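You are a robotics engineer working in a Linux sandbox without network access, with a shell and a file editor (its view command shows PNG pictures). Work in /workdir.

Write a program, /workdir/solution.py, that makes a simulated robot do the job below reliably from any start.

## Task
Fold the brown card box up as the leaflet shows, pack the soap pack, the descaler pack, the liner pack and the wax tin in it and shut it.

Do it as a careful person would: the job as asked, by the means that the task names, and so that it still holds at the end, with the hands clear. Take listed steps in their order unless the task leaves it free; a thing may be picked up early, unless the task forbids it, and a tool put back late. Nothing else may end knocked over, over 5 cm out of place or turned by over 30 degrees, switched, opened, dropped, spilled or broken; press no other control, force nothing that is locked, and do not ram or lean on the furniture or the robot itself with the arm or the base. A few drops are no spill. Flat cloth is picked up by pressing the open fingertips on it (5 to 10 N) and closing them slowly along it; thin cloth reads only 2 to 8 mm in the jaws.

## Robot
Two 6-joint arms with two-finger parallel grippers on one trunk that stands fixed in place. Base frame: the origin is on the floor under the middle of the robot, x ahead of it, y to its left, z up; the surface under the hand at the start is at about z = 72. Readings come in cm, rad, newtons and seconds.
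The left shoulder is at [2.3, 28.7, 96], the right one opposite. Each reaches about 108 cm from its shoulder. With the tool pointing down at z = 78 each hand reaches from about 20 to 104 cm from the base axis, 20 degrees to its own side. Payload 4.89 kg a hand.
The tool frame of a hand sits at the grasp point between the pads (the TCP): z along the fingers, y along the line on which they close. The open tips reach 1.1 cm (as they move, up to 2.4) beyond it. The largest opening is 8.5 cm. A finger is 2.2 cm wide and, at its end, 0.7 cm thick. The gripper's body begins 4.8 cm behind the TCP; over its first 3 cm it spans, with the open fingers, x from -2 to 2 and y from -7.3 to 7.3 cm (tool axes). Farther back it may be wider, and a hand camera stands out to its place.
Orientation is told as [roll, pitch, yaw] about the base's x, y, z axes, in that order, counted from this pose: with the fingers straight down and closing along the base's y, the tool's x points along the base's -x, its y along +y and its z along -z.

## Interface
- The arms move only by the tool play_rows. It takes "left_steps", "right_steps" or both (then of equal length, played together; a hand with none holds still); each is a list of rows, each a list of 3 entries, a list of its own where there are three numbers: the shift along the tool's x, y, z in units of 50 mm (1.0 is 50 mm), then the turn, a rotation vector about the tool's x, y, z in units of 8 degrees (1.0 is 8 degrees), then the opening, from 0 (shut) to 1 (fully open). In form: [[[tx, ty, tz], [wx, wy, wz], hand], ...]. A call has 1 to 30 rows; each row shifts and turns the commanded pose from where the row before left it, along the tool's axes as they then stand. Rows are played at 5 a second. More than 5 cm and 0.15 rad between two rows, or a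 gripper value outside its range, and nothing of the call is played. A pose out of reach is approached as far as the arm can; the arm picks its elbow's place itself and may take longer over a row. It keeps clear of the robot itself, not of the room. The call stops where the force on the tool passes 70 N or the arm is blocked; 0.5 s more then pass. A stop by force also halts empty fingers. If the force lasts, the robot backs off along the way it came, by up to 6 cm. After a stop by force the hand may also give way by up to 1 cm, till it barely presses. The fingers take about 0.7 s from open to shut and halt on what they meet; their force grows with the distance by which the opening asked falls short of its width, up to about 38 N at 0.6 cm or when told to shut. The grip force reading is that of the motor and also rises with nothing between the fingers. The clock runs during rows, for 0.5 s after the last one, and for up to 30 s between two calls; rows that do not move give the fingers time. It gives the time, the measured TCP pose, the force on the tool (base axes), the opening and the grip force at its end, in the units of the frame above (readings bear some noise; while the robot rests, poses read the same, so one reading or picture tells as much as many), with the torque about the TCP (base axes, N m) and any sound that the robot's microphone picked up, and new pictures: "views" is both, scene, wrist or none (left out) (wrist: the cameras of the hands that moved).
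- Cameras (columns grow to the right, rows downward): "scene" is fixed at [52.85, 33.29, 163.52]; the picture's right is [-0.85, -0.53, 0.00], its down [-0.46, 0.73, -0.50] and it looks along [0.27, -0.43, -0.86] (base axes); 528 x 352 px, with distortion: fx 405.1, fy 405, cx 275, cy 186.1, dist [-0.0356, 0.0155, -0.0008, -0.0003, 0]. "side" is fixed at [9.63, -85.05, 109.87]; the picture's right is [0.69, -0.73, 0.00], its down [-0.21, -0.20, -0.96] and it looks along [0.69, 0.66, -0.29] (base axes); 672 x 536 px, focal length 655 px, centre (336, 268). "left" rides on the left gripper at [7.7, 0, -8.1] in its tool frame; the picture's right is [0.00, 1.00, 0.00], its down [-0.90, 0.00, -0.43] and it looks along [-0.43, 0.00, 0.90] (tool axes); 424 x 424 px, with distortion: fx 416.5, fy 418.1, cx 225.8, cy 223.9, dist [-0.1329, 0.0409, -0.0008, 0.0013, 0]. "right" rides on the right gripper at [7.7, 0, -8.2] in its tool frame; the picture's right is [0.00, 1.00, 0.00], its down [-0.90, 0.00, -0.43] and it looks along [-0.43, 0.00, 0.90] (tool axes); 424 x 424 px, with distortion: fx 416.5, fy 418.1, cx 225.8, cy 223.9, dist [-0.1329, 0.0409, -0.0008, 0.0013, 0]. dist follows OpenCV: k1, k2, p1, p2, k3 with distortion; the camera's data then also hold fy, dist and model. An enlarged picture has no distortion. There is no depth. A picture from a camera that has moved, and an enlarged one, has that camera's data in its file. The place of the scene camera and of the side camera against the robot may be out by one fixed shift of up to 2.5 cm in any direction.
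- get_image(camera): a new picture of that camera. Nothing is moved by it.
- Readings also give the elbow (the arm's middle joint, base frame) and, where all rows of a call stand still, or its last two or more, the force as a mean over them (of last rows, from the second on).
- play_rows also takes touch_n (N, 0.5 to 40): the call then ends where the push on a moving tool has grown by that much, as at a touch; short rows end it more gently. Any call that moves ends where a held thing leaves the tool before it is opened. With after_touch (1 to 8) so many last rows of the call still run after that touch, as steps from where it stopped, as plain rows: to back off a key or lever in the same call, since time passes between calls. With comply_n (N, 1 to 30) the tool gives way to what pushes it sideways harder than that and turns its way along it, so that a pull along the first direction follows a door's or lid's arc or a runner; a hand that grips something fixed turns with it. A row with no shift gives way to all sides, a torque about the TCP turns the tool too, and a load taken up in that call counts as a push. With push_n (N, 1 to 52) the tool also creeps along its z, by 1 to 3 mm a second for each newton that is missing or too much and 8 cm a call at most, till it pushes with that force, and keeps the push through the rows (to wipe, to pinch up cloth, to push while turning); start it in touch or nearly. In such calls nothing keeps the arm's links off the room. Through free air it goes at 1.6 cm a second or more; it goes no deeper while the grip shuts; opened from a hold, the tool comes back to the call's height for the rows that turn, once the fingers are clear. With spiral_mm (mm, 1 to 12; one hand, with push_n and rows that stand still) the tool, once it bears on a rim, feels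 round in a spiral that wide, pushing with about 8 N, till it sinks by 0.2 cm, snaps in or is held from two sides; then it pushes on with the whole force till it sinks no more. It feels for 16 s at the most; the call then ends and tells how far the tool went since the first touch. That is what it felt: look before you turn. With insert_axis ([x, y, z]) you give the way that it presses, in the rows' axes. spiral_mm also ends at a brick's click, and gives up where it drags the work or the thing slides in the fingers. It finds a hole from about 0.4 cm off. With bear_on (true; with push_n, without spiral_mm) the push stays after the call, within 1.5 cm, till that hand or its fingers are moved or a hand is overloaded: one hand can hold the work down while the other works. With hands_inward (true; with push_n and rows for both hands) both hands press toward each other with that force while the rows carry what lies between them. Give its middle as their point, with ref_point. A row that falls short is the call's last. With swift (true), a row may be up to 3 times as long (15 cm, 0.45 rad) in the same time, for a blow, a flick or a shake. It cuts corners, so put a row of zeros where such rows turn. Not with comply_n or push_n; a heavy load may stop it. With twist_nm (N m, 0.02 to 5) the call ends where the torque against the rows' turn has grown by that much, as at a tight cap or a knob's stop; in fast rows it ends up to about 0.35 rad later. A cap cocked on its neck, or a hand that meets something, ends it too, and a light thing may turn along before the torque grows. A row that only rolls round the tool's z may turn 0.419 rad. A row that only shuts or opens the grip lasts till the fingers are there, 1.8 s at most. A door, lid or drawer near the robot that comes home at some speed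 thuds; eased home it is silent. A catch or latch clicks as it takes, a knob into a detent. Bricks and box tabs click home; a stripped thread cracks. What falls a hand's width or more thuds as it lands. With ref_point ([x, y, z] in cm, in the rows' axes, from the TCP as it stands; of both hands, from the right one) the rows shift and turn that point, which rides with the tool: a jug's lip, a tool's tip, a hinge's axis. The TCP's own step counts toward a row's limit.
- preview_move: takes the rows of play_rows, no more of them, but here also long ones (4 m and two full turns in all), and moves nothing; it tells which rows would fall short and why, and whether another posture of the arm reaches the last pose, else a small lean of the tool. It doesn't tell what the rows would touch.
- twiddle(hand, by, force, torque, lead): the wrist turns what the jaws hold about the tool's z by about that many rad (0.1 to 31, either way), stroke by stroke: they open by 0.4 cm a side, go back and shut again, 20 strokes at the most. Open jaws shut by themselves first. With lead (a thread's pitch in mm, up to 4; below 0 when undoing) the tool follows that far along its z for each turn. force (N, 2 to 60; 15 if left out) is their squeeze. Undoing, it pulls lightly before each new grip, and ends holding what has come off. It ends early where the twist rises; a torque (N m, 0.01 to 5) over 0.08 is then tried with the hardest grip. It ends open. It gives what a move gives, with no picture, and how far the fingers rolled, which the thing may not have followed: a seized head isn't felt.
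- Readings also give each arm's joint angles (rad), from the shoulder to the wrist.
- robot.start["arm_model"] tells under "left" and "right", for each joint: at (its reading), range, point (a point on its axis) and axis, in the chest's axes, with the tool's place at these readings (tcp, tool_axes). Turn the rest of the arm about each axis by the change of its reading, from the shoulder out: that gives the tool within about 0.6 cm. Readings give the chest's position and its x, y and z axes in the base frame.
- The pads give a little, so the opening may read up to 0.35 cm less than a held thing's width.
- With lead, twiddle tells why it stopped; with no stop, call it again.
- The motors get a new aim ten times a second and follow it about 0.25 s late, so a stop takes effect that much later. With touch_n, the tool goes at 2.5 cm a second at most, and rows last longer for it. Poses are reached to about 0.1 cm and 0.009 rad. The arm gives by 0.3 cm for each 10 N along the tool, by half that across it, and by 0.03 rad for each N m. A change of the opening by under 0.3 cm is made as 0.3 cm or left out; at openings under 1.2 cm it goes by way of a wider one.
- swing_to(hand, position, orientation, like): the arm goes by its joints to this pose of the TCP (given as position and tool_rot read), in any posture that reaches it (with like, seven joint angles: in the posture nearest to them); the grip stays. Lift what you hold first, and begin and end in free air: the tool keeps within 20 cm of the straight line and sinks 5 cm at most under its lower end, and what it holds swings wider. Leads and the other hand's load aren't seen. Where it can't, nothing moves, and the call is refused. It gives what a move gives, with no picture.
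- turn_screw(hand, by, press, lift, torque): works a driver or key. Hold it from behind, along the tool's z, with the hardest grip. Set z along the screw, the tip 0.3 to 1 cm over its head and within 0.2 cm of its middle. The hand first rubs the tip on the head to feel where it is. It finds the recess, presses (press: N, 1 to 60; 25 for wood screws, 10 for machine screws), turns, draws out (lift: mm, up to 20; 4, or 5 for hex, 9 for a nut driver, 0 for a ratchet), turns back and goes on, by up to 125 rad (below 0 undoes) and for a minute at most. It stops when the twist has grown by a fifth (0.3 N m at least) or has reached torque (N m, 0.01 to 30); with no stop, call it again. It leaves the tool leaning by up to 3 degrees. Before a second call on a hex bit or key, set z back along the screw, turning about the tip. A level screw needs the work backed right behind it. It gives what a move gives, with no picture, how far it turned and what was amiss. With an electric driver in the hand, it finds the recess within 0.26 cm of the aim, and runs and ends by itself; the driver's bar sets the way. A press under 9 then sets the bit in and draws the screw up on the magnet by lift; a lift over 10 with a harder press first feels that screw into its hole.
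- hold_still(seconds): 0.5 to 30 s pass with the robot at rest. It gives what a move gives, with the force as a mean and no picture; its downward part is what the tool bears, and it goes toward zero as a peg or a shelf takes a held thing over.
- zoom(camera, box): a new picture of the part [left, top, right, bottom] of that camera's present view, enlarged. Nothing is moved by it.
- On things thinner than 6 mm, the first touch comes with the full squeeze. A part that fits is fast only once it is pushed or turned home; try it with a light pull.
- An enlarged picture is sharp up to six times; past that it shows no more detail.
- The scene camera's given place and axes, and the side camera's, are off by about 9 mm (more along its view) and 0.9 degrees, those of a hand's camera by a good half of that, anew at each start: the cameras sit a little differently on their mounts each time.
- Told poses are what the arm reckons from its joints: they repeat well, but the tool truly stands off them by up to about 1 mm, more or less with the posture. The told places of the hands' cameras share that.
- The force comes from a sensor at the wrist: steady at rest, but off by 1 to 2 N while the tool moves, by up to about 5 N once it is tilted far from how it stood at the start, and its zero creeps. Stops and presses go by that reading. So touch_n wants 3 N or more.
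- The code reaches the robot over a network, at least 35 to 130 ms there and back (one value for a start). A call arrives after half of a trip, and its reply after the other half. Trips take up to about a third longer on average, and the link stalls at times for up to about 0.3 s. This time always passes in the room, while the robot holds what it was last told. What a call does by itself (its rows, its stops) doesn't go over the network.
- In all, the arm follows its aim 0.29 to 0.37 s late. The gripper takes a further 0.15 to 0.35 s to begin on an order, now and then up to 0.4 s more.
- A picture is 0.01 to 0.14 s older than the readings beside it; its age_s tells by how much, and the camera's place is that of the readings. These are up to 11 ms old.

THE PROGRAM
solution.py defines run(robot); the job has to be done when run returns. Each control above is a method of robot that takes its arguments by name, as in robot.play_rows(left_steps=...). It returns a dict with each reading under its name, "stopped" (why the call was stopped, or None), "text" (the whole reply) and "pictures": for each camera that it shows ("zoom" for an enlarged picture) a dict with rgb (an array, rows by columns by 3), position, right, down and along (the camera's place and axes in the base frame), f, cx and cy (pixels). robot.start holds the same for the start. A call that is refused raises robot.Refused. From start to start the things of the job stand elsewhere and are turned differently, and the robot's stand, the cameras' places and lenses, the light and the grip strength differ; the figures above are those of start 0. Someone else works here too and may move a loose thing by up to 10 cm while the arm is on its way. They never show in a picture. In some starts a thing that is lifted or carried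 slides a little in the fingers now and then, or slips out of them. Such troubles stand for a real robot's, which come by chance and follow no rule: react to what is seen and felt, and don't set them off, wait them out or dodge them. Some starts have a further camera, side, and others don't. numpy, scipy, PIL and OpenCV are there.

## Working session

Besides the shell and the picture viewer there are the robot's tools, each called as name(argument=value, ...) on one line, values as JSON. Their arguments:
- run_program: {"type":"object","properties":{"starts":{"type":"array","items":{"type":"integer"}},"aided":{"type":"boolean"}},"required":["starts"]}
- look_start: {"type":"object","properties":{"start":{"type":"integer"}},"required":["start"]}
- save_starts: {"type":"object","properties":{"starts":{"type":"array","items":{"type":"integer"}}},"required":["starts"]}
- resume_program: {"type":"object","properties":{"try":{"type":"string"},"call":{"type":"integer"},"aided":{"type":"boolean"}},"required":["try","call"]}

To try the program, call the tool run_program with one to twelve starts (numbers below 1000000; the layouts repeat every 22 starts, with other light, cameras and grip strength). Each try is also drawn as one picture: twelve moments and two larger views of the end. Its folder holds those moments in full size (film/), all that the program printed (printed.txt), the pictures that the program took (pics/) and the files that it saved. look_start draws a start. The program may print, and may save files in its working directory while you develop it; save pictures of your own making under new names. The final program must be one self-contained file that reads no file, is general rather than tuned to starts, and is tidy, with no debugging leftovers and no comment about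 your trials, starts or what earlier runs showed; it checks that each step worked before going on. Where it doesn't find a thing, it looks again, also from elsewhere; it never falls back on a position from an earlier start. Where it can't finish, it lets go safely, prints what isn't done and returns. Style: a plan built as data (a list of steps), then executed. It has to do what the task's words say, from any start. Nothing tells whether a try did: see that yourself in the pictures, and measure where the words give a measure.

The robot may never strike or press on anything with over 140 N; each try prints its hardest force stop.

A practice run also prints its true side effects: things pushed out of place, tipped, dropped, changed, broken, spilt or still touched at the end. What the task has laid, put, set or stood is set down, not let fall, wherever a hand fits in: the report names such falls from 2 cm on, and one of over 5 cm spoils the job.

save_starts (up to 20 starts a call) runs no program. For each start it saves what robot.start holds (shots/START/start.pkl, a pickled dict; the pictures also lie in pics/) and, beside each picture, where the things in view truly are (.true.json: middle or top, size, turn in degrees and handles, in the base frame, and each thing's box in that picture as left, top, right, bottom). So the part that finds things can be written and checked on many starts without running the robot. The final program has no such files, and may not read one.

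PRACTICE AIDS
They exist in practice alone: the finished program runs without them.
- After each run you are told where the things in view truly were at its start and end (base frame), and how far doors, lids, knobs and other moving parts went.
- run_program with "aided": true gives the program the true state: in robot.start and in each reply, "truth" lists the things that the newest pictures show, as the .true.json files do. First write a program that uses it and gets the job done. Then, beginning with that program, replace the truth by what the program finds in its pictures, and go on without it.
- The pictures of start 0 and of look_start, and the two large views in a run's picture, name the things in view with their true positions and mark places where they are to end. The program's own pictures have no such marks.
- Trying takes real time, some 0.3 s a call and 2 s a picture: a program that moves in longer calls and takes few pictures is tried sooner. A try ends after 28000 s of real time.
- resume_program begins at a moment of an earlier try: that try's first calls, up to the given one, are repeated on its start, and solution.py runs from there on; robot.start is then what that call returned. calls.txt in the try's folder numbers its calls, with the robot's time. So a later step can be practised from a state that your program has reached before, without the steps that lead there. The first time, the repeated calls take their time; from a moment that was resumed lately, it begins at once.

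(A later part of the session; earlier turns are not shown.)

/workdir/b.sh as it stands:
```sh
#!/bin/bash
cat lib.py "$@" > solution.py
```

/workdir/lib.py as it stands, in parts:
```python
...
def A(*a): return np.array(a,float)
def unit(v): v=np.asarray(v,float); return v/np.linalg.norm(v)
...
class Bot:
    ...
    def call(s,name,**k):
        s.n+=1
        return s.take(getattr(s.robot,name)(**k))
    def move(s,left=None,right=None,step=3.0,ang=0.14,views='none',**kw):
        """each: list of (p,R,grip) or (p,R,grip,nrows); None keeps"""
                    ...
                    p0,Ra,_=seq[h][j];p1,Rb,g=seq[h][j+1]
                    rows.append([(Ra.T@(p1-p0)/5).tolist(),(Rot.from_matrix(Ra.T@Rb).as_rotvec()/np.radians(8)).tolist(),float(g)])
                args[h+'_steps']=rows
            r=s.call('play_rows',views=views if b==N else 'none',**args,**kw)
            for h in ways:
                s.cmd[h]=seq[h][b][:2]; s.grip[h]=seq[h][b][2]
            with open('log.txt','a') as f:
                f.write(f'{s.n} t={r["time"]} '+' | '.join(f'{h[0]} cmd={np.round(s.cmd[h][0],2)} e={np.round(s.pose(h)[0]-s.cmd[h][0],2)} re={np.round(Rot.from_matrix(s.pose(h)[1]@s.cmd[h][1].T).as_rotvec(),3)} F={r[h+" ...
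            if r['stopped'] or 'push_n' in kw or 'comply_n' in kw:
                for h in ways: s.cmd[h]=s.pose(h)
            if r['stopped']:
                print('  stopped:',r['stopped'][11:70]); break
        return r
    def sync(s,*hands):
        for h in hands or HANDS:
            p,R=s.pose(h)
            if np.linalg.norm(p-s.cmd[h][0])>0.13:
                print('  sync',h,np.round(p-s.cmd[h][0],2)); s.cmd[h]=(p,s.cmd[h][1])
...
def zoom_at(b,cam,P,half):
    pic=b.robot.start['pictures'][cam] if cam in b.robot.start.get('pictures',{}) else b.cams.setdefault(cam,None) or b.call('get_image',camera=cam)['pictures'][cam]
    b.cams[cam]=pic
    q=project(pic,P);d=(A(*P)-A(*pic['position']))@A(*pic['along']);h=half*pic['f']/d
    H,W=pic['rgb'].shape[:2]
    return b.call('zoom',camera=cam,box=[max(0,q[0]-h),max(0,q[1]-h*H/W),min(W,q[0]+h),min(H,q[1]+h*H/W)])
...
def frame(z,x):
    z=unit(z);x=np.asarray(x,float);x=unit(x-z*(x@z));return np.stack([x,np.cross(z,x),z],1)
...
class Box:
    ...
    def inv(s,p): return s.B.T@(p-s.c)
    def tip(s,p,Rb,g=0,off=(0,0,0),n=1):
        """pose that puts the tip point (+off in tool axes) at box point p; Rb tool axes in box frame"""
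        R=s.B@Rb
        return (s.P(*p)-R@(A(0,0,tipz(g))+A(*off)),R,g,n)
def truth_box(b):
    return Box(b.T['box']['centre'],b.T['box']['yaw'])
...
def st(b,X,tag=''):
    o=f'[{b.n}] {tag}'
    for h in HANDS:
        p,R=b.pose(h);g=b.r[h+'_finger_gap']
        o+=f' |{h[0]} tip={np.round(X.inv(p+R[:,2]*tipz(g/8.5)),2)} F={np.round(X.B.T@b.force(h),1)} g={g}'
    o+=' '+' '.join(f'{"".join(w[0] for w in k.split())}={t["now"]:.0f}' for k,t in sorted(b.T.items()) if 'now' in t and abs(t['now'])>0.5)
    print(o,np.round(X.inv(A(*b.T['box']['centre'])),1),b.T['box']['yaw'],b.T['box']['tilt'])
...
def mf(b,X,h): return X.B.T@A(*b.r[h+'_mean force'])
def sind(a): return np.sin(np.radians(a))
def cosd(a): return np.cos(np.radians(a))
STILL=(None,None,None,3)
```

```bash
cd /workdir; cat > e1.py <<'E'
def run(robot):
    b=Bot(robot)
    RR=frame([0,0,-1],[1,0,0])
    sg=1
    for name,R,g,z,sp in [('open',RR,1,-.3,1),('open',RR,1,-.9,1),('open',RR,1,-.9,.3),('half',RR,.7,-.6,1),('shut',RR,0,-.6,1),('tilt',frame([-.3,0,-1],[1,0,0]),1,-.3,1),('tiltx',frame([0,.3,-1],[1,0,0]),0,-.5,1)]:
        X=truth_box(b)
        b.move(right=[X.tip((0,6,3),R,g),STILL]);b.sync()
        b.move(right=[X.tip((0,6,z),R,g),STILL],step=.3)
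        X2=Box((X.c[0]-6*sg,X.c[1]),X.yaw+10*sg);sg=-sg
        b.move(right=[X2.tip((0,6,z),R,g),STILL],step=sp,views='wrist');F=mf(b,X2,'right')
        print(name,z,sp,np.round(F,1),round(np.hypot(F[0],F[1])/F[2],2),np.round(X2.inv(A(*b.T['box']['centre'])),1),b.T['box']['yaw']-X2.yaw)
        b.move(right=[X2.tip((0,6,3),R,g)],views='wrist')
E
./b.sh e1.py
```

```text
(no output)
```

run_program(starts=[5], aided=true)

```text
start 5: the program ran to its end; ended at 68 s after 28 calls; force stops 0; side effects: none; picture: runs/016_start5/film.png
truly, at the start (base frame, cm): brown card box middle [74.7, -9.5, 72.1], turned 164.0 degrees; soap pack middle [77.5, 20.5, 73.0], turned -8.0 degrees; brown card box inside top [74.7, -9.6, 72.3], turned 164.0 degrees; descaler pack middle [76.7, 40.3, 72.9], turned 112.0 degrees; liner pack middle [92.8, 26.4, 73.0], turned -61.0 degrees; wax tin middle [63.1, 17.7, 72.9], turned -90.0 degrees; brown card box right side middle [64.0, -6.5, 72.1], turned to 0.0 degrees (shut 90.0, open 0.0); brown card box right back ear middle [61.1, -16.9, 72.1], turned to 0.0 degrees (shut 90.0, open 0.0); brown card box right front ear middle [67.0, 4.1, 72.1], turned to -0.0 degrees (shut 90.0, open 0.0); lift rod middle [73.5, 54.7, 82.8], turned -90.0 degrees; brown card box back wall middle [71.8, -20.0, 72.1], turned to -0.0 degrees (shut 90.0, open 0.0); brown card box right lid wing middle [59.2, -27.5, 72.1], turned to 0.0 degrees (shut 90.0, open 0.0); yellow tray middle [54.6, 57.0, 73.4], turned -90.0 degrees; brown card box front wall middle [77.7, 1.0, 72.1], turned to -0.0 degrees (shut 90.0, open 0.0); brown card box wall top middle [78.4, 3.7, 72.1], turned to -0.0 degrees (shut 90.0, open 0.0);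 brown card box lid middle [69.0, -29.9, 72.1], turned to 0.0 degrees (shut 90.0, open 0.0)
truly, at the end (base frame, cm): brown card box middle [71.3, -8.9, 72.2], turned 162.0 degrees; soap pack middle [77.5, 20.5, 73.0], turned -8.0 degrees; brown card box inside top [71.2, -9.0, 72.3], turned 162.0 degrees; descaler pack middle [76.7, 40.3, 72.9], turned 112.0 degrees; liner pack middle [92.8, 26.4, 73.0], turned -61.0 degrees; wax tin middle [63.1, 17.7, 72.9], turned -90.0 degrees; brown card box back wall middle [67.9, -19.2, 72.1], turned to -0.0 degrees (shut 90.0, open 0.0); brown card box right back ear middle [57.4, -15.8, 72.2], turned to 0.1 degrees (shut 90.0, open 0.0); brown card box right side middle [60.7, -5.5, 72.2], turned to 0.0 degrees (shut 90.0, open 0.0); brown card box left back ear middle [78.5, -22.6, 72.2], turned to 0.1 degrees (shut 90.0, open 0.0); brown card box left side middle [81.9, -12.3, 72.2], turned to 0.0 degrees (shut 90.0, open 0.0); brown card box lid middle [64.8, -29.1, 72.1], turned to 0.0 degrees (shut 90.0, open 0.0); brown card box front wall middle [74.6, 1.5, 72.2], turned to 0.1 degrees (shut 90.0, open 0.0); brown card box right lid wing middle [55.1, -26.3, 72.2], turned to 0.0 degrees (shut 90.0, open 0.0); brown card box wall top middle [75.5, 4.1, 72.2], turned to 0.0 degrees (shut 90.0, open 0.0); brown card box left lid wing middle [74.3, -32.5, 72.2], turned to 0.0 degrees (shut 90.0, open 0.0)
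truly, parts that move: brown card box right side turns from 90 (shut) to 0 (open) degrees: 0 at the start, 0 to 0 on the way, 0 at the end; brown card box right back ear turns from 90 (shut) to 0 (open) degrees: 0 at the start, 0 to 0.1 on the way, 0.1 at the end; brown card box right front ear turns from 90 (shut) to 0 (open) degrees: -0 at the start, -0 to 0.1 on the way, 0.1 at the end; brown card box back wall turns from 90 (shut) to 0 (open) degrees: -0 at the start, -0 to -0 on the way, -0 at the end; brown card box right lid wing turns from 90 (shut) to 0 (open) degrees: 0 at the start, 0 to 0 on the way, 0 at the end; brown card box front wall turns from 90 (shut) to 0 (open) degrees: -0 at the start, -0 to 0.2 on the way, 0.1 at the end; brown card box wall top turns from 90 (shut) to 0 (open) degrees: -0 at the start, -0 to -0 on the way, 0 at the end; brown card box lid turns from 90 (shut) to 0 (open) degrees: 0 at the start, 0 to 0 on the way, 0 at the end
open -0.3 1 [-4.3 -0.6  9.2] 0.47 [-1.5 -0.3  0.1] -5.0
open -0.9 1 [ 7.2  3.3 18. ] 0.44 [1.1 0.1 0.1] 5.0
  stopped: row 2 (right hand): the held thing left the tool; the comma
open -0.9 0.3 [-7.1 -0.4 16.5] 0.43 [-1.7 -0.2  0.1] -6.0
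  stopped: row 2 (right hand): the held thing left the tool; the comma
half -0.6 1 [ 5.2  2.7 13. ] 0.45 [1.3 0.2 0.1] 6.0
  stopped: row 2 (right hand): the held thing left the tool; the comma
shut -0.6 1 [-7.1 -1.2 15.7] 0.46 [-2.3 -0.   0.1] -9.0
tilt -0.3 1 [ 5.3  3.5 13. ] 0.49 [1.4 0.3 0.1] 5.0
  stopped: row 2 (right hand): the held thing left the tool; the comma
tiltx -0.5 1 [-6.6 -1.5 15.1] 0.45 [-1.6 -0.2  0.1] -8.0
```

```bash
cd /workdir; python3 - <<'E'
s=open('lib.py').read()
s=s.replace("""                print('  stopped:',r['stopped'][11:70]); break
""","""                if 'held thing left' in r['stopped'] and not kw.get('touch_n'):
                    import re
                    k=a+int(re.search(r'row (\\d+)',r['stopped']).group(1))
                    rest={h:[(q[0],q[1],q[2]) for q in seq[h][min(k+1,N):]] for h in ways}
                    return s.move(**rest,step=step,ang=ang,views=views,**kw)
                print('  stopped:',r['stopped'][11:70]); break
""")
s=s.replace("""            if r['stopped'] or 'push_n'""","""            extra=[l for l in r['text'].split('\\n') if not l.startswith(('left','right','time','chest','stopped'))]
            if extra: print('  NOTE',s.n,str(extra)[:200])
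            if r['stopped'] or 'push_n'""")
open('lib.py','w').write(s)
E
cat > ops.py <<'E'
def tilt(dirv,deg,cam=1):
    """fingers leaning so that the wrist lies toward dirv (box frame); camera below (1) or above (-1)"""
    d=unit([dirv[0],dirv[1],0]);return frame(-d*sind(deg)-A(0,0,cosd(deg)),d*cam)
def rise(b,X,*hands,z=14):
    w={}
    for h in hands:
        p,R=b.cmd[h];w[h]=(A(p[0],p[1],max(p[2],72+z+2.4)),R,None)
    b.move(**w)
def hold(b,X,h,u,v,dirv,deg=25,depth=1.5,zfrom=12):
    R=tilt(dirv,deg);z0=.3+1.1*sind(deg)
    b.move(**{h:[X.tip((u,v,zfrom),R),X.tip((u,v,z0+.6),R),STILL]});b.sync(h)
    b.move(**{h:X.tip((u,v,z0-depth),R)},step=.4)
def seen(b):
    b.call('get_image',camera='left');b.call('get_image',camera='right')
def side(b,X,h,s,v,cam=1):
    R=frame([0,0,-1],[0,cam,0]);off=(0,-.65*s*cam,0)
    P=lambda r,z,n=1:X.tip((s*r,v,z),R,0,off,n)
    b.move(**{h:[P(14.5,12),P(14.5,1),STILL]});b.sync(h)
    w=[P(14.3,-.15),P(12.25,-.15,5)]
    b.move(**{h:w},step=.4)
    w=[]
    for a in range(5,81,5):
        L=np.interp(a,[0,45,80],[3.65,3.8,4.2])
        w.append(P(8.4+(L+.2)*cosd(a),.1+min(L+.7,4.6)*sind(a)))
    b.move(**{h:w+[STILL]},step=.3,views='wrist');st(b,X,'lift')
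    b.move(**{h:[P(11,5.6),P(14.5,4),P(14.5,1.8)]},step=1,views='wrist');st(b,X,'rel')
    w=[P(11,1.8),P(8.75,3.5)]+[P(8.4+3.5*cosd(c)+.15*sind(c),.15+3.5*sind(c)-.15*cosd(c)) for c in np.linspace(90,153,6)]
    b.move(**{h:w+[STILL]},step=.6,views='wrist');st(b,X,'over')
    b.move(**{h:[P(7,4),P(9,6.5),P(12,12)]},step=1.5,views='wrist');st(b,X,'rel')
def ear(b,X,h,s,e,cam):
    R=frame([0,0,-1],[0,cam,0])
    P=lambda ui,a,z,g=1:X.tip((s*(ui+4.26*g),e*(8.02+a),z),R,g)
    b.move(**{h:[P(12.3,4.6,12),P(12.3,4.6,2.2),STILL]});b.sync(h)
    b.move(**{h:[P(8.5,4.6,2.2),P(6,2.8,2.2),P(5.2,0,2.2),P(5.2,-2,2.2),P(6,-3.5,2.2),STILL]},step=.8,views='wrist');st(b,X,'ear')
    b.move(**{h:[X.tip((s*9.2,e*4.5,2.0),R,.6),X.tip((s*9.2,e*4.5,2.0),R,.3,n=2),X.tip((s*9.2,e*4.5,2.0),R,0,n=6)]},step=.8,views='wrist');st(b,X,'pinch')
    b.move(**{h:[X.tip((s*9.2,e*4.5,2.0),R,.3,n=4),X.tip((s*9.2,e*4.5,12),R,.3)]},step=2,views='wrist');st(b,X,'rel')
E
cat > e1.py <<'E'
def run(robot):
    b=Bot(robot);X=truth_box(b)
    hold(b,X,'left',-4,-4,(0,-1))
    side(b,X,'right',1,0)
    rise(b,X,'left');seen(b);X=truth_box(b)
    hold(b,X,'left',3,-4,(0,-1))
    side(b,X,'right',-1,0)
    rise(b,X,'left');seen(b);X=truth_box(b)
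    hold(b,X,'left',0,-5,(0,-1),depth=.6)
    ear(b,X,'right',1,1,1)
    zoom_at(b,'side',X.P(0,0,3),20)
    ear(b,X,'right',-1,1,1)
    rise(b,X,'left','right');seen(b);X=truth_box(b)
    b.move(left=X.tip((8,-13,14),frame([0,0,-1],[0,-1,0]),1))
    hold(b,X,'right',0,18,(0,1),depth=.6)
    ear(b,X,'left',1,-1,-1)
    ear(b,X,'left',-1,-1,-1)
    zoom_at(b,'side',X.P(0,0,3),20)
E
./b.sh ops.py e1.py
```

```text
(no output)
```

run_program(starts=[5], aided=true)

```text
start 5: the program ran to its end; ended at 141 s after 51 calls; force stops 0; side effects: refill box lid is still touched; picture: runs/017_start5/film.png
truly, at the start (base frame, cm): brown card box middle [74.7, -9.5, 72.1], turned 164.0 degrees; soap pack middle [77.5, 20.5, 73.0], turned -8.0 degrees; brown card box inside top [74.7, -9.6, 72.3], turned 164.0 degrees; descaler pack middle [76.7, 40.3, 72.9], turned 112.0 degrees; liner pack middle [92.8, 26.4, 73.0], turned -61.0 degrees; wax tin middle [63.1, 17.7, 72.9], turned -90.0 degrees; brown card box right side middle [64.0, -6.5, 72.1], turned to 0.0 degrees (shut 90.0, open 0.0); brown card box right back ear middle [61.1, -16.9, 72.1], turned to 0.0 degrees (shut 90.0, open 0.0); brown card box right front ear middle [67.0, 4.1, 72.1], turned to -0.0 degrees (shut 90.0, open 0.0); lift rod middle [73.5, 54.7, 82.8], turned -90.0 degrees; brown card box back wall middle [71.8, -20.0, 72.1], turned to -0.0 degrees (shut 90.0, open 0.0); brown card box right lid wing middle [59.2, -27.5, 72.1], turned to 0.0 degrees (shut 90.0, open 0.0); yellow tray middle [54.6, 57.0, 73.4], turned -90.0 degrees; brown card box front wall middle [77.7, 1.0, 72.1], turned to -0.0 degrees (shut 90.0, open 0.0); brown card box wall top middle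 [78.4, 3.7, 72.1], turned to -0.0 degrees (shut 90.0, open 0.0); brown card box lid middle [69.0, -29.9, 72.1], turned to 0.0 degrees (shut 90.0, open 0.0)
truly, at the end (base frame, cm): brown card box middle [75.6, -9.7, 72.2], turned 165.0 degrees; soap pack middle [77.5, 20.5, 73.0], turned -8.0 degrees; brown card box inside top [75.5, -9.9, 72.3], turned 165.0 degrees; descaler pack middle [76.7, 40.3, 72.9], turned 112.0 degrees; liner pack middle [92.8, 26.4, 73.0], turned -61.0 degrees; wax tin middle [63.1, 17.7, 72.9], turned -90.0 degrees; brown card box lid middle [70.0, -30.2, 72.1], turned to 0.0 degrees (shut 90.0, open 0.0); brown card box back wall middle [72.7, -20.2, 72.1], turned to -0.0 degrees (shut 90.0, open 0.0); brown card box left lid wing middle [79.7, -33.2, 72.1], turned to 0.0 degrees (shut 90.0, open 0.0); brown card box right lid wing middle [60.2, -27.9, 72.1], turned to 0.0 degrees (shut 90.0, open 0.0); brown card box lid flap middle [67.4, -39.8, 72.1], turned to 0.0 degrees (shut 90.0, open 0.0); brown card box left back ear middle [80.0, -18.9, 75.3], turned to 97.0 degrees (shut 90.0, open 0.0); brown card box right back ear middle [62.1, -17.3, 72.8], turned to 0.0 degrees (shut 90.0, open 0.0); brown card box left front ear middle [87.5, -1.6, 74.5], turned to -0.8 degrees (shut 90.0, open 0.0); brown card box left side middle [84.6, -12.2, 74.5], turned to 73.6 degrees (shut 90.0, open 0.0); brown card box front wall middle [78.4, 0.8, 72.2], turned to 0.2 degrees (shut 90.0, open 0.0)
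truly, parts that move: brown card box right side turns from 90 (shut) to 0 (open) degrees: 0 at the start, 0 to 16.5 on the way, 16.5 at the end; brown card box right back ear turns from 90 (shut) to 0 (open) degrees: 0 at the start, 0 to 0 on the way, 0 at the end; brown card box right front ear turns from 90 (shut) to 0 (open) degrees: -0 at the start, -0 to -0 on the way, 0 at the end; brown card box back wall turns from 90 (shut) to 0 (open) degrees: -0 at the start, -0 to -0 on the way, -0 at the end; brown card box right lid wing turns from 90 (shut) to 0 (open) degrees: 0 at the start, 0 to 0 on the way, 0 at the end; brown card box front wall turns from 90 (shut) to 0 (open) degrees: -0 at the start, -0 to 0.2 on the way, 0.2 at the end; brown card box wall top turns from 90 (shut) to 0 (open) degrees: -0 at the start, -0 to -0 on the way, 0 at the end; brown card box lid turns from 90 (shut) to 0 (open) degrees: 0 at the start, 0 to 0 on the way, 0 at the end
=16 [0.2 0.1 0.1] 164.0 0
[19] rel |l tip=[ 2.99 -4.1   0.72] F=[10.3 -0.7 29.3] g=0.0 |r tip=[-15.12  -0.02   1.83] F=[-0.3  0.3  0.1] g=0.0 ls=22 rs=16 [0.2 0.1 0.1] 164.0 0
[20] over |l tip=[ 2.99 -4.1   0.72] F=[ 9.5 -0.9 28.5] g=0.0 |r tip=[-6.15 -0.11  2.46] F=[-2.9 -0.1 10.1] g=0.0 lbe=-14 lfe=-14 ls=141 rs=16 [0.2 0.1 0.1] 164.0 0
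[21] rel |l tip=[ 2.98 -4.1   0.72] F=[ 9.7 -0.8 28.9] g=0.0 |r tip=[-12.6   -0.05  11.99] F=[-0.1 -0.2 -0.5] g=0.0 lbe=-1 lfe=-1 ls=74 rs=16 [0.2 0.1 0.1] 164.0 0
[28] ear |l tip=[-0.07 -5.05  0.77] F=[ 3.6 -0.2 11.4] g=0.0 |r tip=[10.2   4.53  2.09] F=[0.1 0.1 0. ] g=8.53 lbe=-1 lfe=-1 ls=74 rs=16 [0.  0.  0.1] 164.0 0
[29] pinch |l tip=[-0.07 -5.05  0.77] F=[ 3.7  0.  11.3] g=0.0 |r tip=[9.2  4.51 1.92] F=[ 0.3 -0.  -0.3] g=0.0 lbe=-1 lfe=-1 ls=74 rs=16 [0.  0.  0.1] 164.0 0
[30] rel |l tip=[-0.07 -5.05  0.77] F=[ 3.1 -0.  11.1] g=0.0 |r tip=[ 9.2   4.48 11.92] F=[-0.2  0.3 -0.8] g=2.6 lbe=-1 lfe=-1 ls=74 rs=16 [0.  0.  0.1] 164.0 0
[33] ear |l tip=[-0.09 -5.06  0.77] F=[ 3.   0.1 11.2] g=0.0 |r tip=[-10.34   4.44   2.16] F=[ 0.8 -0.1  0.2] g=8.53 lbe=146 lfe=-1 ls=71 rs=16 [-0.1 -0.   0.1] 164.0 0
[34] pinch |l tip=[-0.23 -5.08  0.77] F=[-2.4  0.1  9.2] g=0.0 |r tip=[-9.08  4.35  1.88] F=[ 3.9 -0.8 -1.7] g=0.97 lbe=172 lfe=-1 ls=89 rs=16 [-0.6  0.   0.1] 165.0 0
[35] rel |l tip=[-0.23 -5.07  0.77] F=[-1.8 -0.1  9.4] g=0.0 |r tip=[-9.27  4.39 11.95] F=[-0.2 -0.1 -0.3] g=2.52 lbe=97 lfe=-1 ls=74 rs=16 [-0.6 -0.1  0.1] 165.0 0
[43] ear |l tip=[10.32 -4.57  2.25] F=[-0.3 -0.7  0. ] g=8.48 |r tip=[-0.07 17.96  0.7 ] F=[ 3.1 -0.3 11.5] g=0.0 lbe=97 lfe=-1 ls=74 rs=16 [0.  0.  0.2] 165.0 0
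[44] pinch |l tip=[ 9.25 -4.52  2.01] F=[ 0.  -0.8 -0.2] g=0.0 |r tip=[-0.08 17.96  0.7 ] F=[ 2.9 -0.3 11.5] g=0.0 lbe=97 lfe=-1 ls=74 rs=16 [0.  0.  0.2] 165.0 0
[45] rel |l tip=[ 9.29 -4.53 12.05] F=[-0.4 -0.4 -0.2] g=2.6 |r tip=[-0.08 17.95  0.7 ] F=[ 2.9 -0.  11.6] g=0.0 lbe=97 lfe=-1 ls=74 rs=16 [0.  0.  0.2] 165.0 0
  sync left [-8.65 -0.24 10.1 ]
[48] ear |l tip=[ -8.73 -10.5   11.  ] F=[-0.5 -0.1  0.5] g=8.53 |r tip=[-0.09 17.95  0.7 ] F=[ 3.  -0.2 11.5] g=0.0 lbe=97 lfe=-1 ls=74 rs=16 [0.  0.  0.2] 165.0 0
[49] pinch |l tip=[ -7.63 -10.44  10.83] F=[-0.4 -0.  -0.2] g=0.0 |r tip=[-0.09 17.95  0.7 ] F=[ 2.9  0.  11.8] g=0.0 lbe=97 lfe=-1 ls=74 rs=16 [0.  0.  0.2] 165.0 0
[50] rel |l tip=[ -7.5  -10.51  16.77] F=[-0.5  0.1 -0.2] g=2.6 |r tip=[-0.09 17.95  0.7 ] F=[ 3.  -0.  11.8] g=0.0 lbe=97 lfe=-1 ls=74 rs=16 [0.  0.  0.2] 165.0 0
```

```bash
cd /workdir; ls; cat lib.py; cat ops.py; cat e1.py
```

```text
b.sh
e1.py
lib.py
montage.py
ops.py
pics
rect.py
runs
shots
solution.py
start0
v
import numpy as np, json, pickle
from scipy.spatial.transform import Rotation as Rot
R0=np.diag([-1.,1.,-1.])
def rz(a): return Rot.from_euler('z',a,degrees=True).as_matrix()
def ry(a): return Rot.from_euler('y',a,degrees=True).as_matrix()
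def rx(a): return Rot.from_euler('x',a,degrees=True).as_matrix()
def A(*a): return np.array(a,float)
def unit(v): v=np.asarray(v,float); return v/np.linalg.norm(v)
HANDS=('left','right')
class Bot:
    def __init__(s,robot):
        s.robot=robot; s.r=robot.start; s.cmd={}; s.grip={}; s.T={}; s.n=0
        s.take(s.r)
        for h in HANDS:
            s.cmd[h]=s.pose(h); s.grip[h]=min(1,max(0,s.r[h+'_finger_gap']/8.5))
    def take(s,r):
        if 'left_position' in r: s.r=r
        for t in r.get('truth') or []: s.T[t['name'].replace('brown card box','box').replace('box ','')]=t
        return r
    def pose(s,h):
        return A(*s.r[h+'_position']), Rot.from_euler('xyz',s.r[h+'_tool_rot']).as_matrix()@R0
    def force(s,h): return A(*s.r[h+'_force'])
    def call(s,name,**k):
        s.n+=1
        return s.take(getattr(s.robot,name)(**k))
    def move(s,left=None,right=None,step=3.0,ang=0.14,views='none',**kw):
        """each: list of (p,R,grip) or (p,R,grip,nrows); None keeps"""
        ways={h:w for h,w in (('left',left),('right',right)) if w is not None}
        for h in ways:
            if isinstance(ways[h],tuple): ways[h]=[ways[h]]
        n=max(len(w) for w in ways.values())
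        cur={h:(s.cmd[h][0],s.cmd[h][1],s.grip[h]) for h in ways}
        seq={h:[cur[h]] for h in ways}
        for i in range(n):
            tg={};m=1
            for h,w in ways.items():
                t=w[i] if i<len(w) else (None,None,None)
                t3=tuple(cur[h][j] if (j>=len(t) or t[j] is None) else t[j] for j in range(3))
                tg[h]=(np.asarray(t3[0],float),t3[1],t3[2])
                m=max(m,int(np.ceil(np.linalg.norm(tg[h][0]-cur[h][0])/step-1e-6)),int(np.ceil(Rot.from_matrix(cur[h][1].T@tg[h][1]).magnitude()/ang-1e-6)),t[3] if len(t)>3 else 1)
            for h in ways:
                p0,Ra,g0=cur[h];p1,Rb,g1=tg[h];w=Rot.from_matrix(Ra.T@Rb).as_rotvec()
                for j in range(1,m+1):
                    seq[h].append((p0+(p1-p0)*j/m,Ra@Rot.from_rotvec(w*j/m).as_matrix(),g1))
                cur[h]=tg[h]
        N=len(next(iter(seq.values())))-1
        for a in range(0,N,30):
            b=min(N,a+30);args={}
            for h in ways:
                rows=[]
                for j in range(a,b):
                    p0,Ra,_=seq[h][j];p1,Rb,g=seq[h][j+1]
                    rows.append([(Ra.T@(p1-p0)/5).tolist(),(Rot.from_matrix(Ra.T@Rb).as_rotvec()/np.radians(8)).tolist(),float(g)])
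                args[h+'_steps']=rows
            r=s.call('play_rows',views=views if b==N else 'none',**args,**kw)
            for h in ways:
                s.cmd[h]=seq[h][b][:2]; s.grip[h]=seq[h][b][2]
            with open('log.txt','a') as f:
                f.write(f'{s.n} t={r["time"]} '+' | '.join(f'{h[0]} cmd={np.round(s.cmd[h][0],2)} e={np.round(s.pose(h)[0]-s.cmd[h][0],2)} re={np.round(Rot.from_matrix(s.pose(h)[1]@s.cmd[h][1].T).as_rotvec(),3)} F={r[h+"_force"]}' for h in HANDS)+' '+str([l for l in r['text'].split('\n') if not l.startswith(('left','right','time','chest'))])+'\n')
            extra=[l for l in r['text'].split('\n') if not l.startswith(('left','right','time','chest','stopped'))]
            if extra: print('  NOTE',s.n,str(extra)[:200])
            if r['stopped'] or 'push_n' in kw or 'comply_n' in kw:
                for h in ways: s.cmd[h]=s.pose(h)
            if r['stopped']:
                if 'held thing left' in r['stopped'] and not kw.get('touch_n'):
                    import re
                    k=a+int(re.search(r'row (\d+)',r['stopped']).group(1))
                    rest={h:[(q[0],q[1],q[2]) for q in seq[h][min(k+1,N):]] for h in ways}
                    return s.move(**rest,step=step,ang=ang,views=views,**kw)
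                print('  stopped:',r['stopped'][11:70]); break
        return r
    def sync(s,*hands):
        for h in hands or HANDS:
            p,R=s.pose(h)
            if np.linalg.norm(p-s.cmd[h][0])>0.13:
                print('  sync',h,np.round(p-s.cmd[h][0],2)); s.cmd[h]=(p,s.cmd[h][1])
    def show(s,tag=''):
        o=f'[{s.n}] {tag} t={s.r["time"]:.0f}'
        for h in HANDS:
            p,R=s.pose(h)
            o+=f' | {h[0]} p={np.round(p,2)} e={np.round(p-s.cmd[h][0],2)} F={s.r[h+"_force"]} g={s.r[h+"_finger_gap"]}'
        print(o)
    def angles(s):
        print('   ',{k:round(t['now']) for k,t in s.T.items() if 'now' in t}, s.T['box']['centre'],s.T['box']['yaw'],s.T['box']['tilt'])
def project(pic,P):
    P=np.asarray(P,float)-A(*pic['position'])
    z=P@A(*pic['along']);x=P@A(*pic['right'])/z;y=P@A(*pic['down'])/z
    if pic.get('dist') is not None:
        k1,k2,p1,p2,k3=pic['dist'];r2=x*x+y*y;q=1+r2*(k1+r2*(k2+r2*k3))
        x,y=x*q+2*p1*x*y+p2*(r2+2*x*x),y*q+p1*(r2+2*y*y)+2*p2*x*y
    return np.stack([pic['cx']+pic['f']*x,pic['cy']+pic.get('fy',pic['f'])*y],-1)
def zoom_at(b,cam,P,half):
    pic=b.robot.start['pictures'][cam] if cam in b.robot.start.get('pictures',{}) else b.cams.setdefault(cam,None) or b.call('get_image',camera=cam)['pictures'][cam]
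    b.cams[cam]=pic
    q=project(pic,P);d=(A(*P)-A(*pic['position']))@A(*pic['along']);h=half*pic['f']/d
    H,W=pic['rgb'].shape[:2]
    return b.call('zoom',camera=cam,box=[max(0,q[0]-h),max(0,q[1]-h*H/W),min(W,q[0]+h),min(H,q[1]+h*H/W)])
Bot.cams={}
def frame(z,x):
    z=unit(z);x=np.asarray(x,float);x=unit(x-z*(x@z));return np.stack([x,np.cross(z,x),z],1)
def tipz(g): return float(np.interp(g,[0,.25,.5,.75,1],[2.4,2.35,2.15,1.75,1.1]))
class Box:
    def __init__(s,c,yaw): s.c=A(c[0],c[1],72.0);s.yaw=yaw;s.B=rz(yaw)
    def P(s,u,v,z): return s.c+s.B@A(u,v,z)
    def inv(s,p): return s.B.T@(p-s.c)
    def tip(s,p,Rb,g=0,off=(0,0,0),n=1):
        """pose that puts the tip point (+off in tool axes) at box point p; Rb tool axes in box frame"""
        R=s.B@Rb
        return (s.P(*p)-R@(A(0,0,tipz(g))+A(*off)),R,g,n)
def truth_box(b):
    return Box(b.T['box']['centre'],b.T['box']['yaw'])
def look(b,*cams):
    for c in cams or ('side',): b.call('get_image',camera=c)
def st(b,X,tag=''):
    o=f'[{b.n}] {tag}'
    for h in HANDS:
        p,R=b.pose(h);g=b.r[h+'_finger_gap']
        o+=f' |{h[0]} tip={np.round(X.inv(p+R[:,2]*tipz(g/8.5)),2)} F={np.round(X.B.T@b.force(h),1)} g={g}'
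    o+=' '+' '.join(f'{"".join(w[0] for w in k.split())}={t["now"]:.0f}' for k,t in sorted(b.T.items()) if 'now' in t and abs(t['now'])>0.5)
    print(o,np.round(X.inv(A(*b.T['box']['centre'])),1),b.T['box']['yaw'],b.T['box']['tilt'])
np.set_printoptions(suppress=True)
def mf(b,X,h): return X.B.T@A(*b.r[h+'_mean force'])
def sind(a): return np.sin(np.radians(a))
def cosd(a): return np.cos(np.radians(a))
STILL=(None,None,None,3)
def tilt(dirv,deg,cam=1):
    """fingers leaning so that the wrist lies toward dirv (box frame); camera below (1) or above (-1)"""
    d=unit([dirv[0],dirv[1],0]);return frame(-d*sind(deg)-A(0,0,cosd(deg)),d*cam)
def rise(b,X,*hands,z=14):
    w={}
    for h in hands:
        p,R=b.cmd[h];w[h]=(A(p[0],p[1],max(p[2],72+z+2.4)),R,None)
    b.move(**w)
def hold(b,X,h,u,v,dirv,deg=25,depth=1.5,zfrom=12):
    R=tilt(dirv,deg);z0=.3+1.1*sind(deg)
    b.move(**{h:[X.tip((u,v,zfrom),R),X.tip((u,v,z0+.6),R),STILL]});b.sync(h)
    b.move(**{h:X.tip((u,v,z0-depth),R)},step=.4)
def seen(b):
    b.call('get_image',camera='left');b.call('get_image',camera='right')
def side(b,X,h,s,v,cam=1):
    R=frame([0,0,-1],[0,cam,0]);off=(0,-.65*s*cam,0)
    P=lambda r,z,n=1:X.tip((s*r,v,z),R,0,off,n)
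    b.move(**{h:[P(14.5,12),P(14.5,1),STILL]});b.sync(h)
    w=[P(14.3,-.15),P(12.25,-.15,5)]
    b.move(**{h:w},step=.4)
    w=[]
    for a in range(5,81,5):
        L=np.interp(a,[0,45,80],[3.65,3.8,4.2])
        w.append(P(8.4+(L+.2)*cosd(a),.1+min(L+.7,4.6)*sind(a)))
    b.move(**{h:w+[STILL]},step=.3,views='wrist');st(b,X,'lift')
    b.move(**{h:[P(11,5.6),P(14.5,4),P(14.5,1.8)]},step=1,views='wrist');st(b,X,'rel')
    w=[P(11,1.8),P(8.75,3.5)]+[P(8.4+3.5*cosd(c)+.15*sind(c),.15+3.5*sind(c)-.15*cosd(c)) for c in np.linspace(90,153,6)]
    b.move(**{h:w+[STILL]},step=.6,views='wrist');st(b,X,'over')
    b.move(**{h:[P(7,4),P(9,6.5),P(12,12)]},step=1.5,views='wrist');st(b,X,'rel')
def ear(b,X,h,s,e,cam):
    R=frame([0,0,-1],[0,cam,0])
    P=lambda ui,a,z,g=1:X.tip((s*(ui+4.26*g),e*(8.02+a),z),R,g)
    b.move(**{h:[P(12.3,4.6,12),P(12.3,4.6,2.2),STILL]});b.sync(h)
    b.move(**{h:[P(8.5,4.6,2.2),P(6,2.8,2.2),P(5.2,0,2.2),P(5.2,-2,2.2),P(6,-3.5,2.2),STILL]},step=.8,views='wrist');st(b,X,'ear')
    b.move(**{h:[X.tip((s*9.2,e*4.5,2.0),R,.6),X.tip((s*9.2,e*4.5,2.0),R,.3,n=2),X.tip((s*9.2,e*4.5,2.0),R,0,n=6)]},step=.8,views='wrist');st(b,X,'pinch')
    b.move(**{h:[X.tip((s*9.2,e*4.5,2.0),R,.3,n=4),X.tip((s*9.2,e*4.5,12),R,.3)]},step=2,views='wrist');st(b,X,'rel')
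def run(robot):
    b=Bot(robot);X=truth_box(b)
    hold(b,X,'left',-4,-4,(0,-1))
    side(b,X,'right',1,0)
    rise(b,X,'left');seen(b);X=truth_box(b)
    hold(b,X,'left',3,-4,(0,-1))
    side(b,X,'right',-1,0)
    rise(b,X,'left');seen(b);X=truth_box(b)
    hold(b,X,'left',0,-5,(0,-1),depth=.6)
    ear(b,X,'right',1,1,1)
    zoom_at(b,'side',X.P(0,0,3),20)
    ear(b,X,'right',-1,1,1)
    rise(b,X,'left','right');seen(b);X=truth_box(b)
    b.move(left=X.tip((8,-13,14),frame([0,0,-1],[0,-1,0]),1))
    hold(b,X,'right',0,18,(0,1),depth=.6)
    ear(b,X,'left',1,-1,-1)
    ear(b,X,'left',-1,-1,-1)
    zoom_at(b,'side',X.P(0,0,3),20)
```

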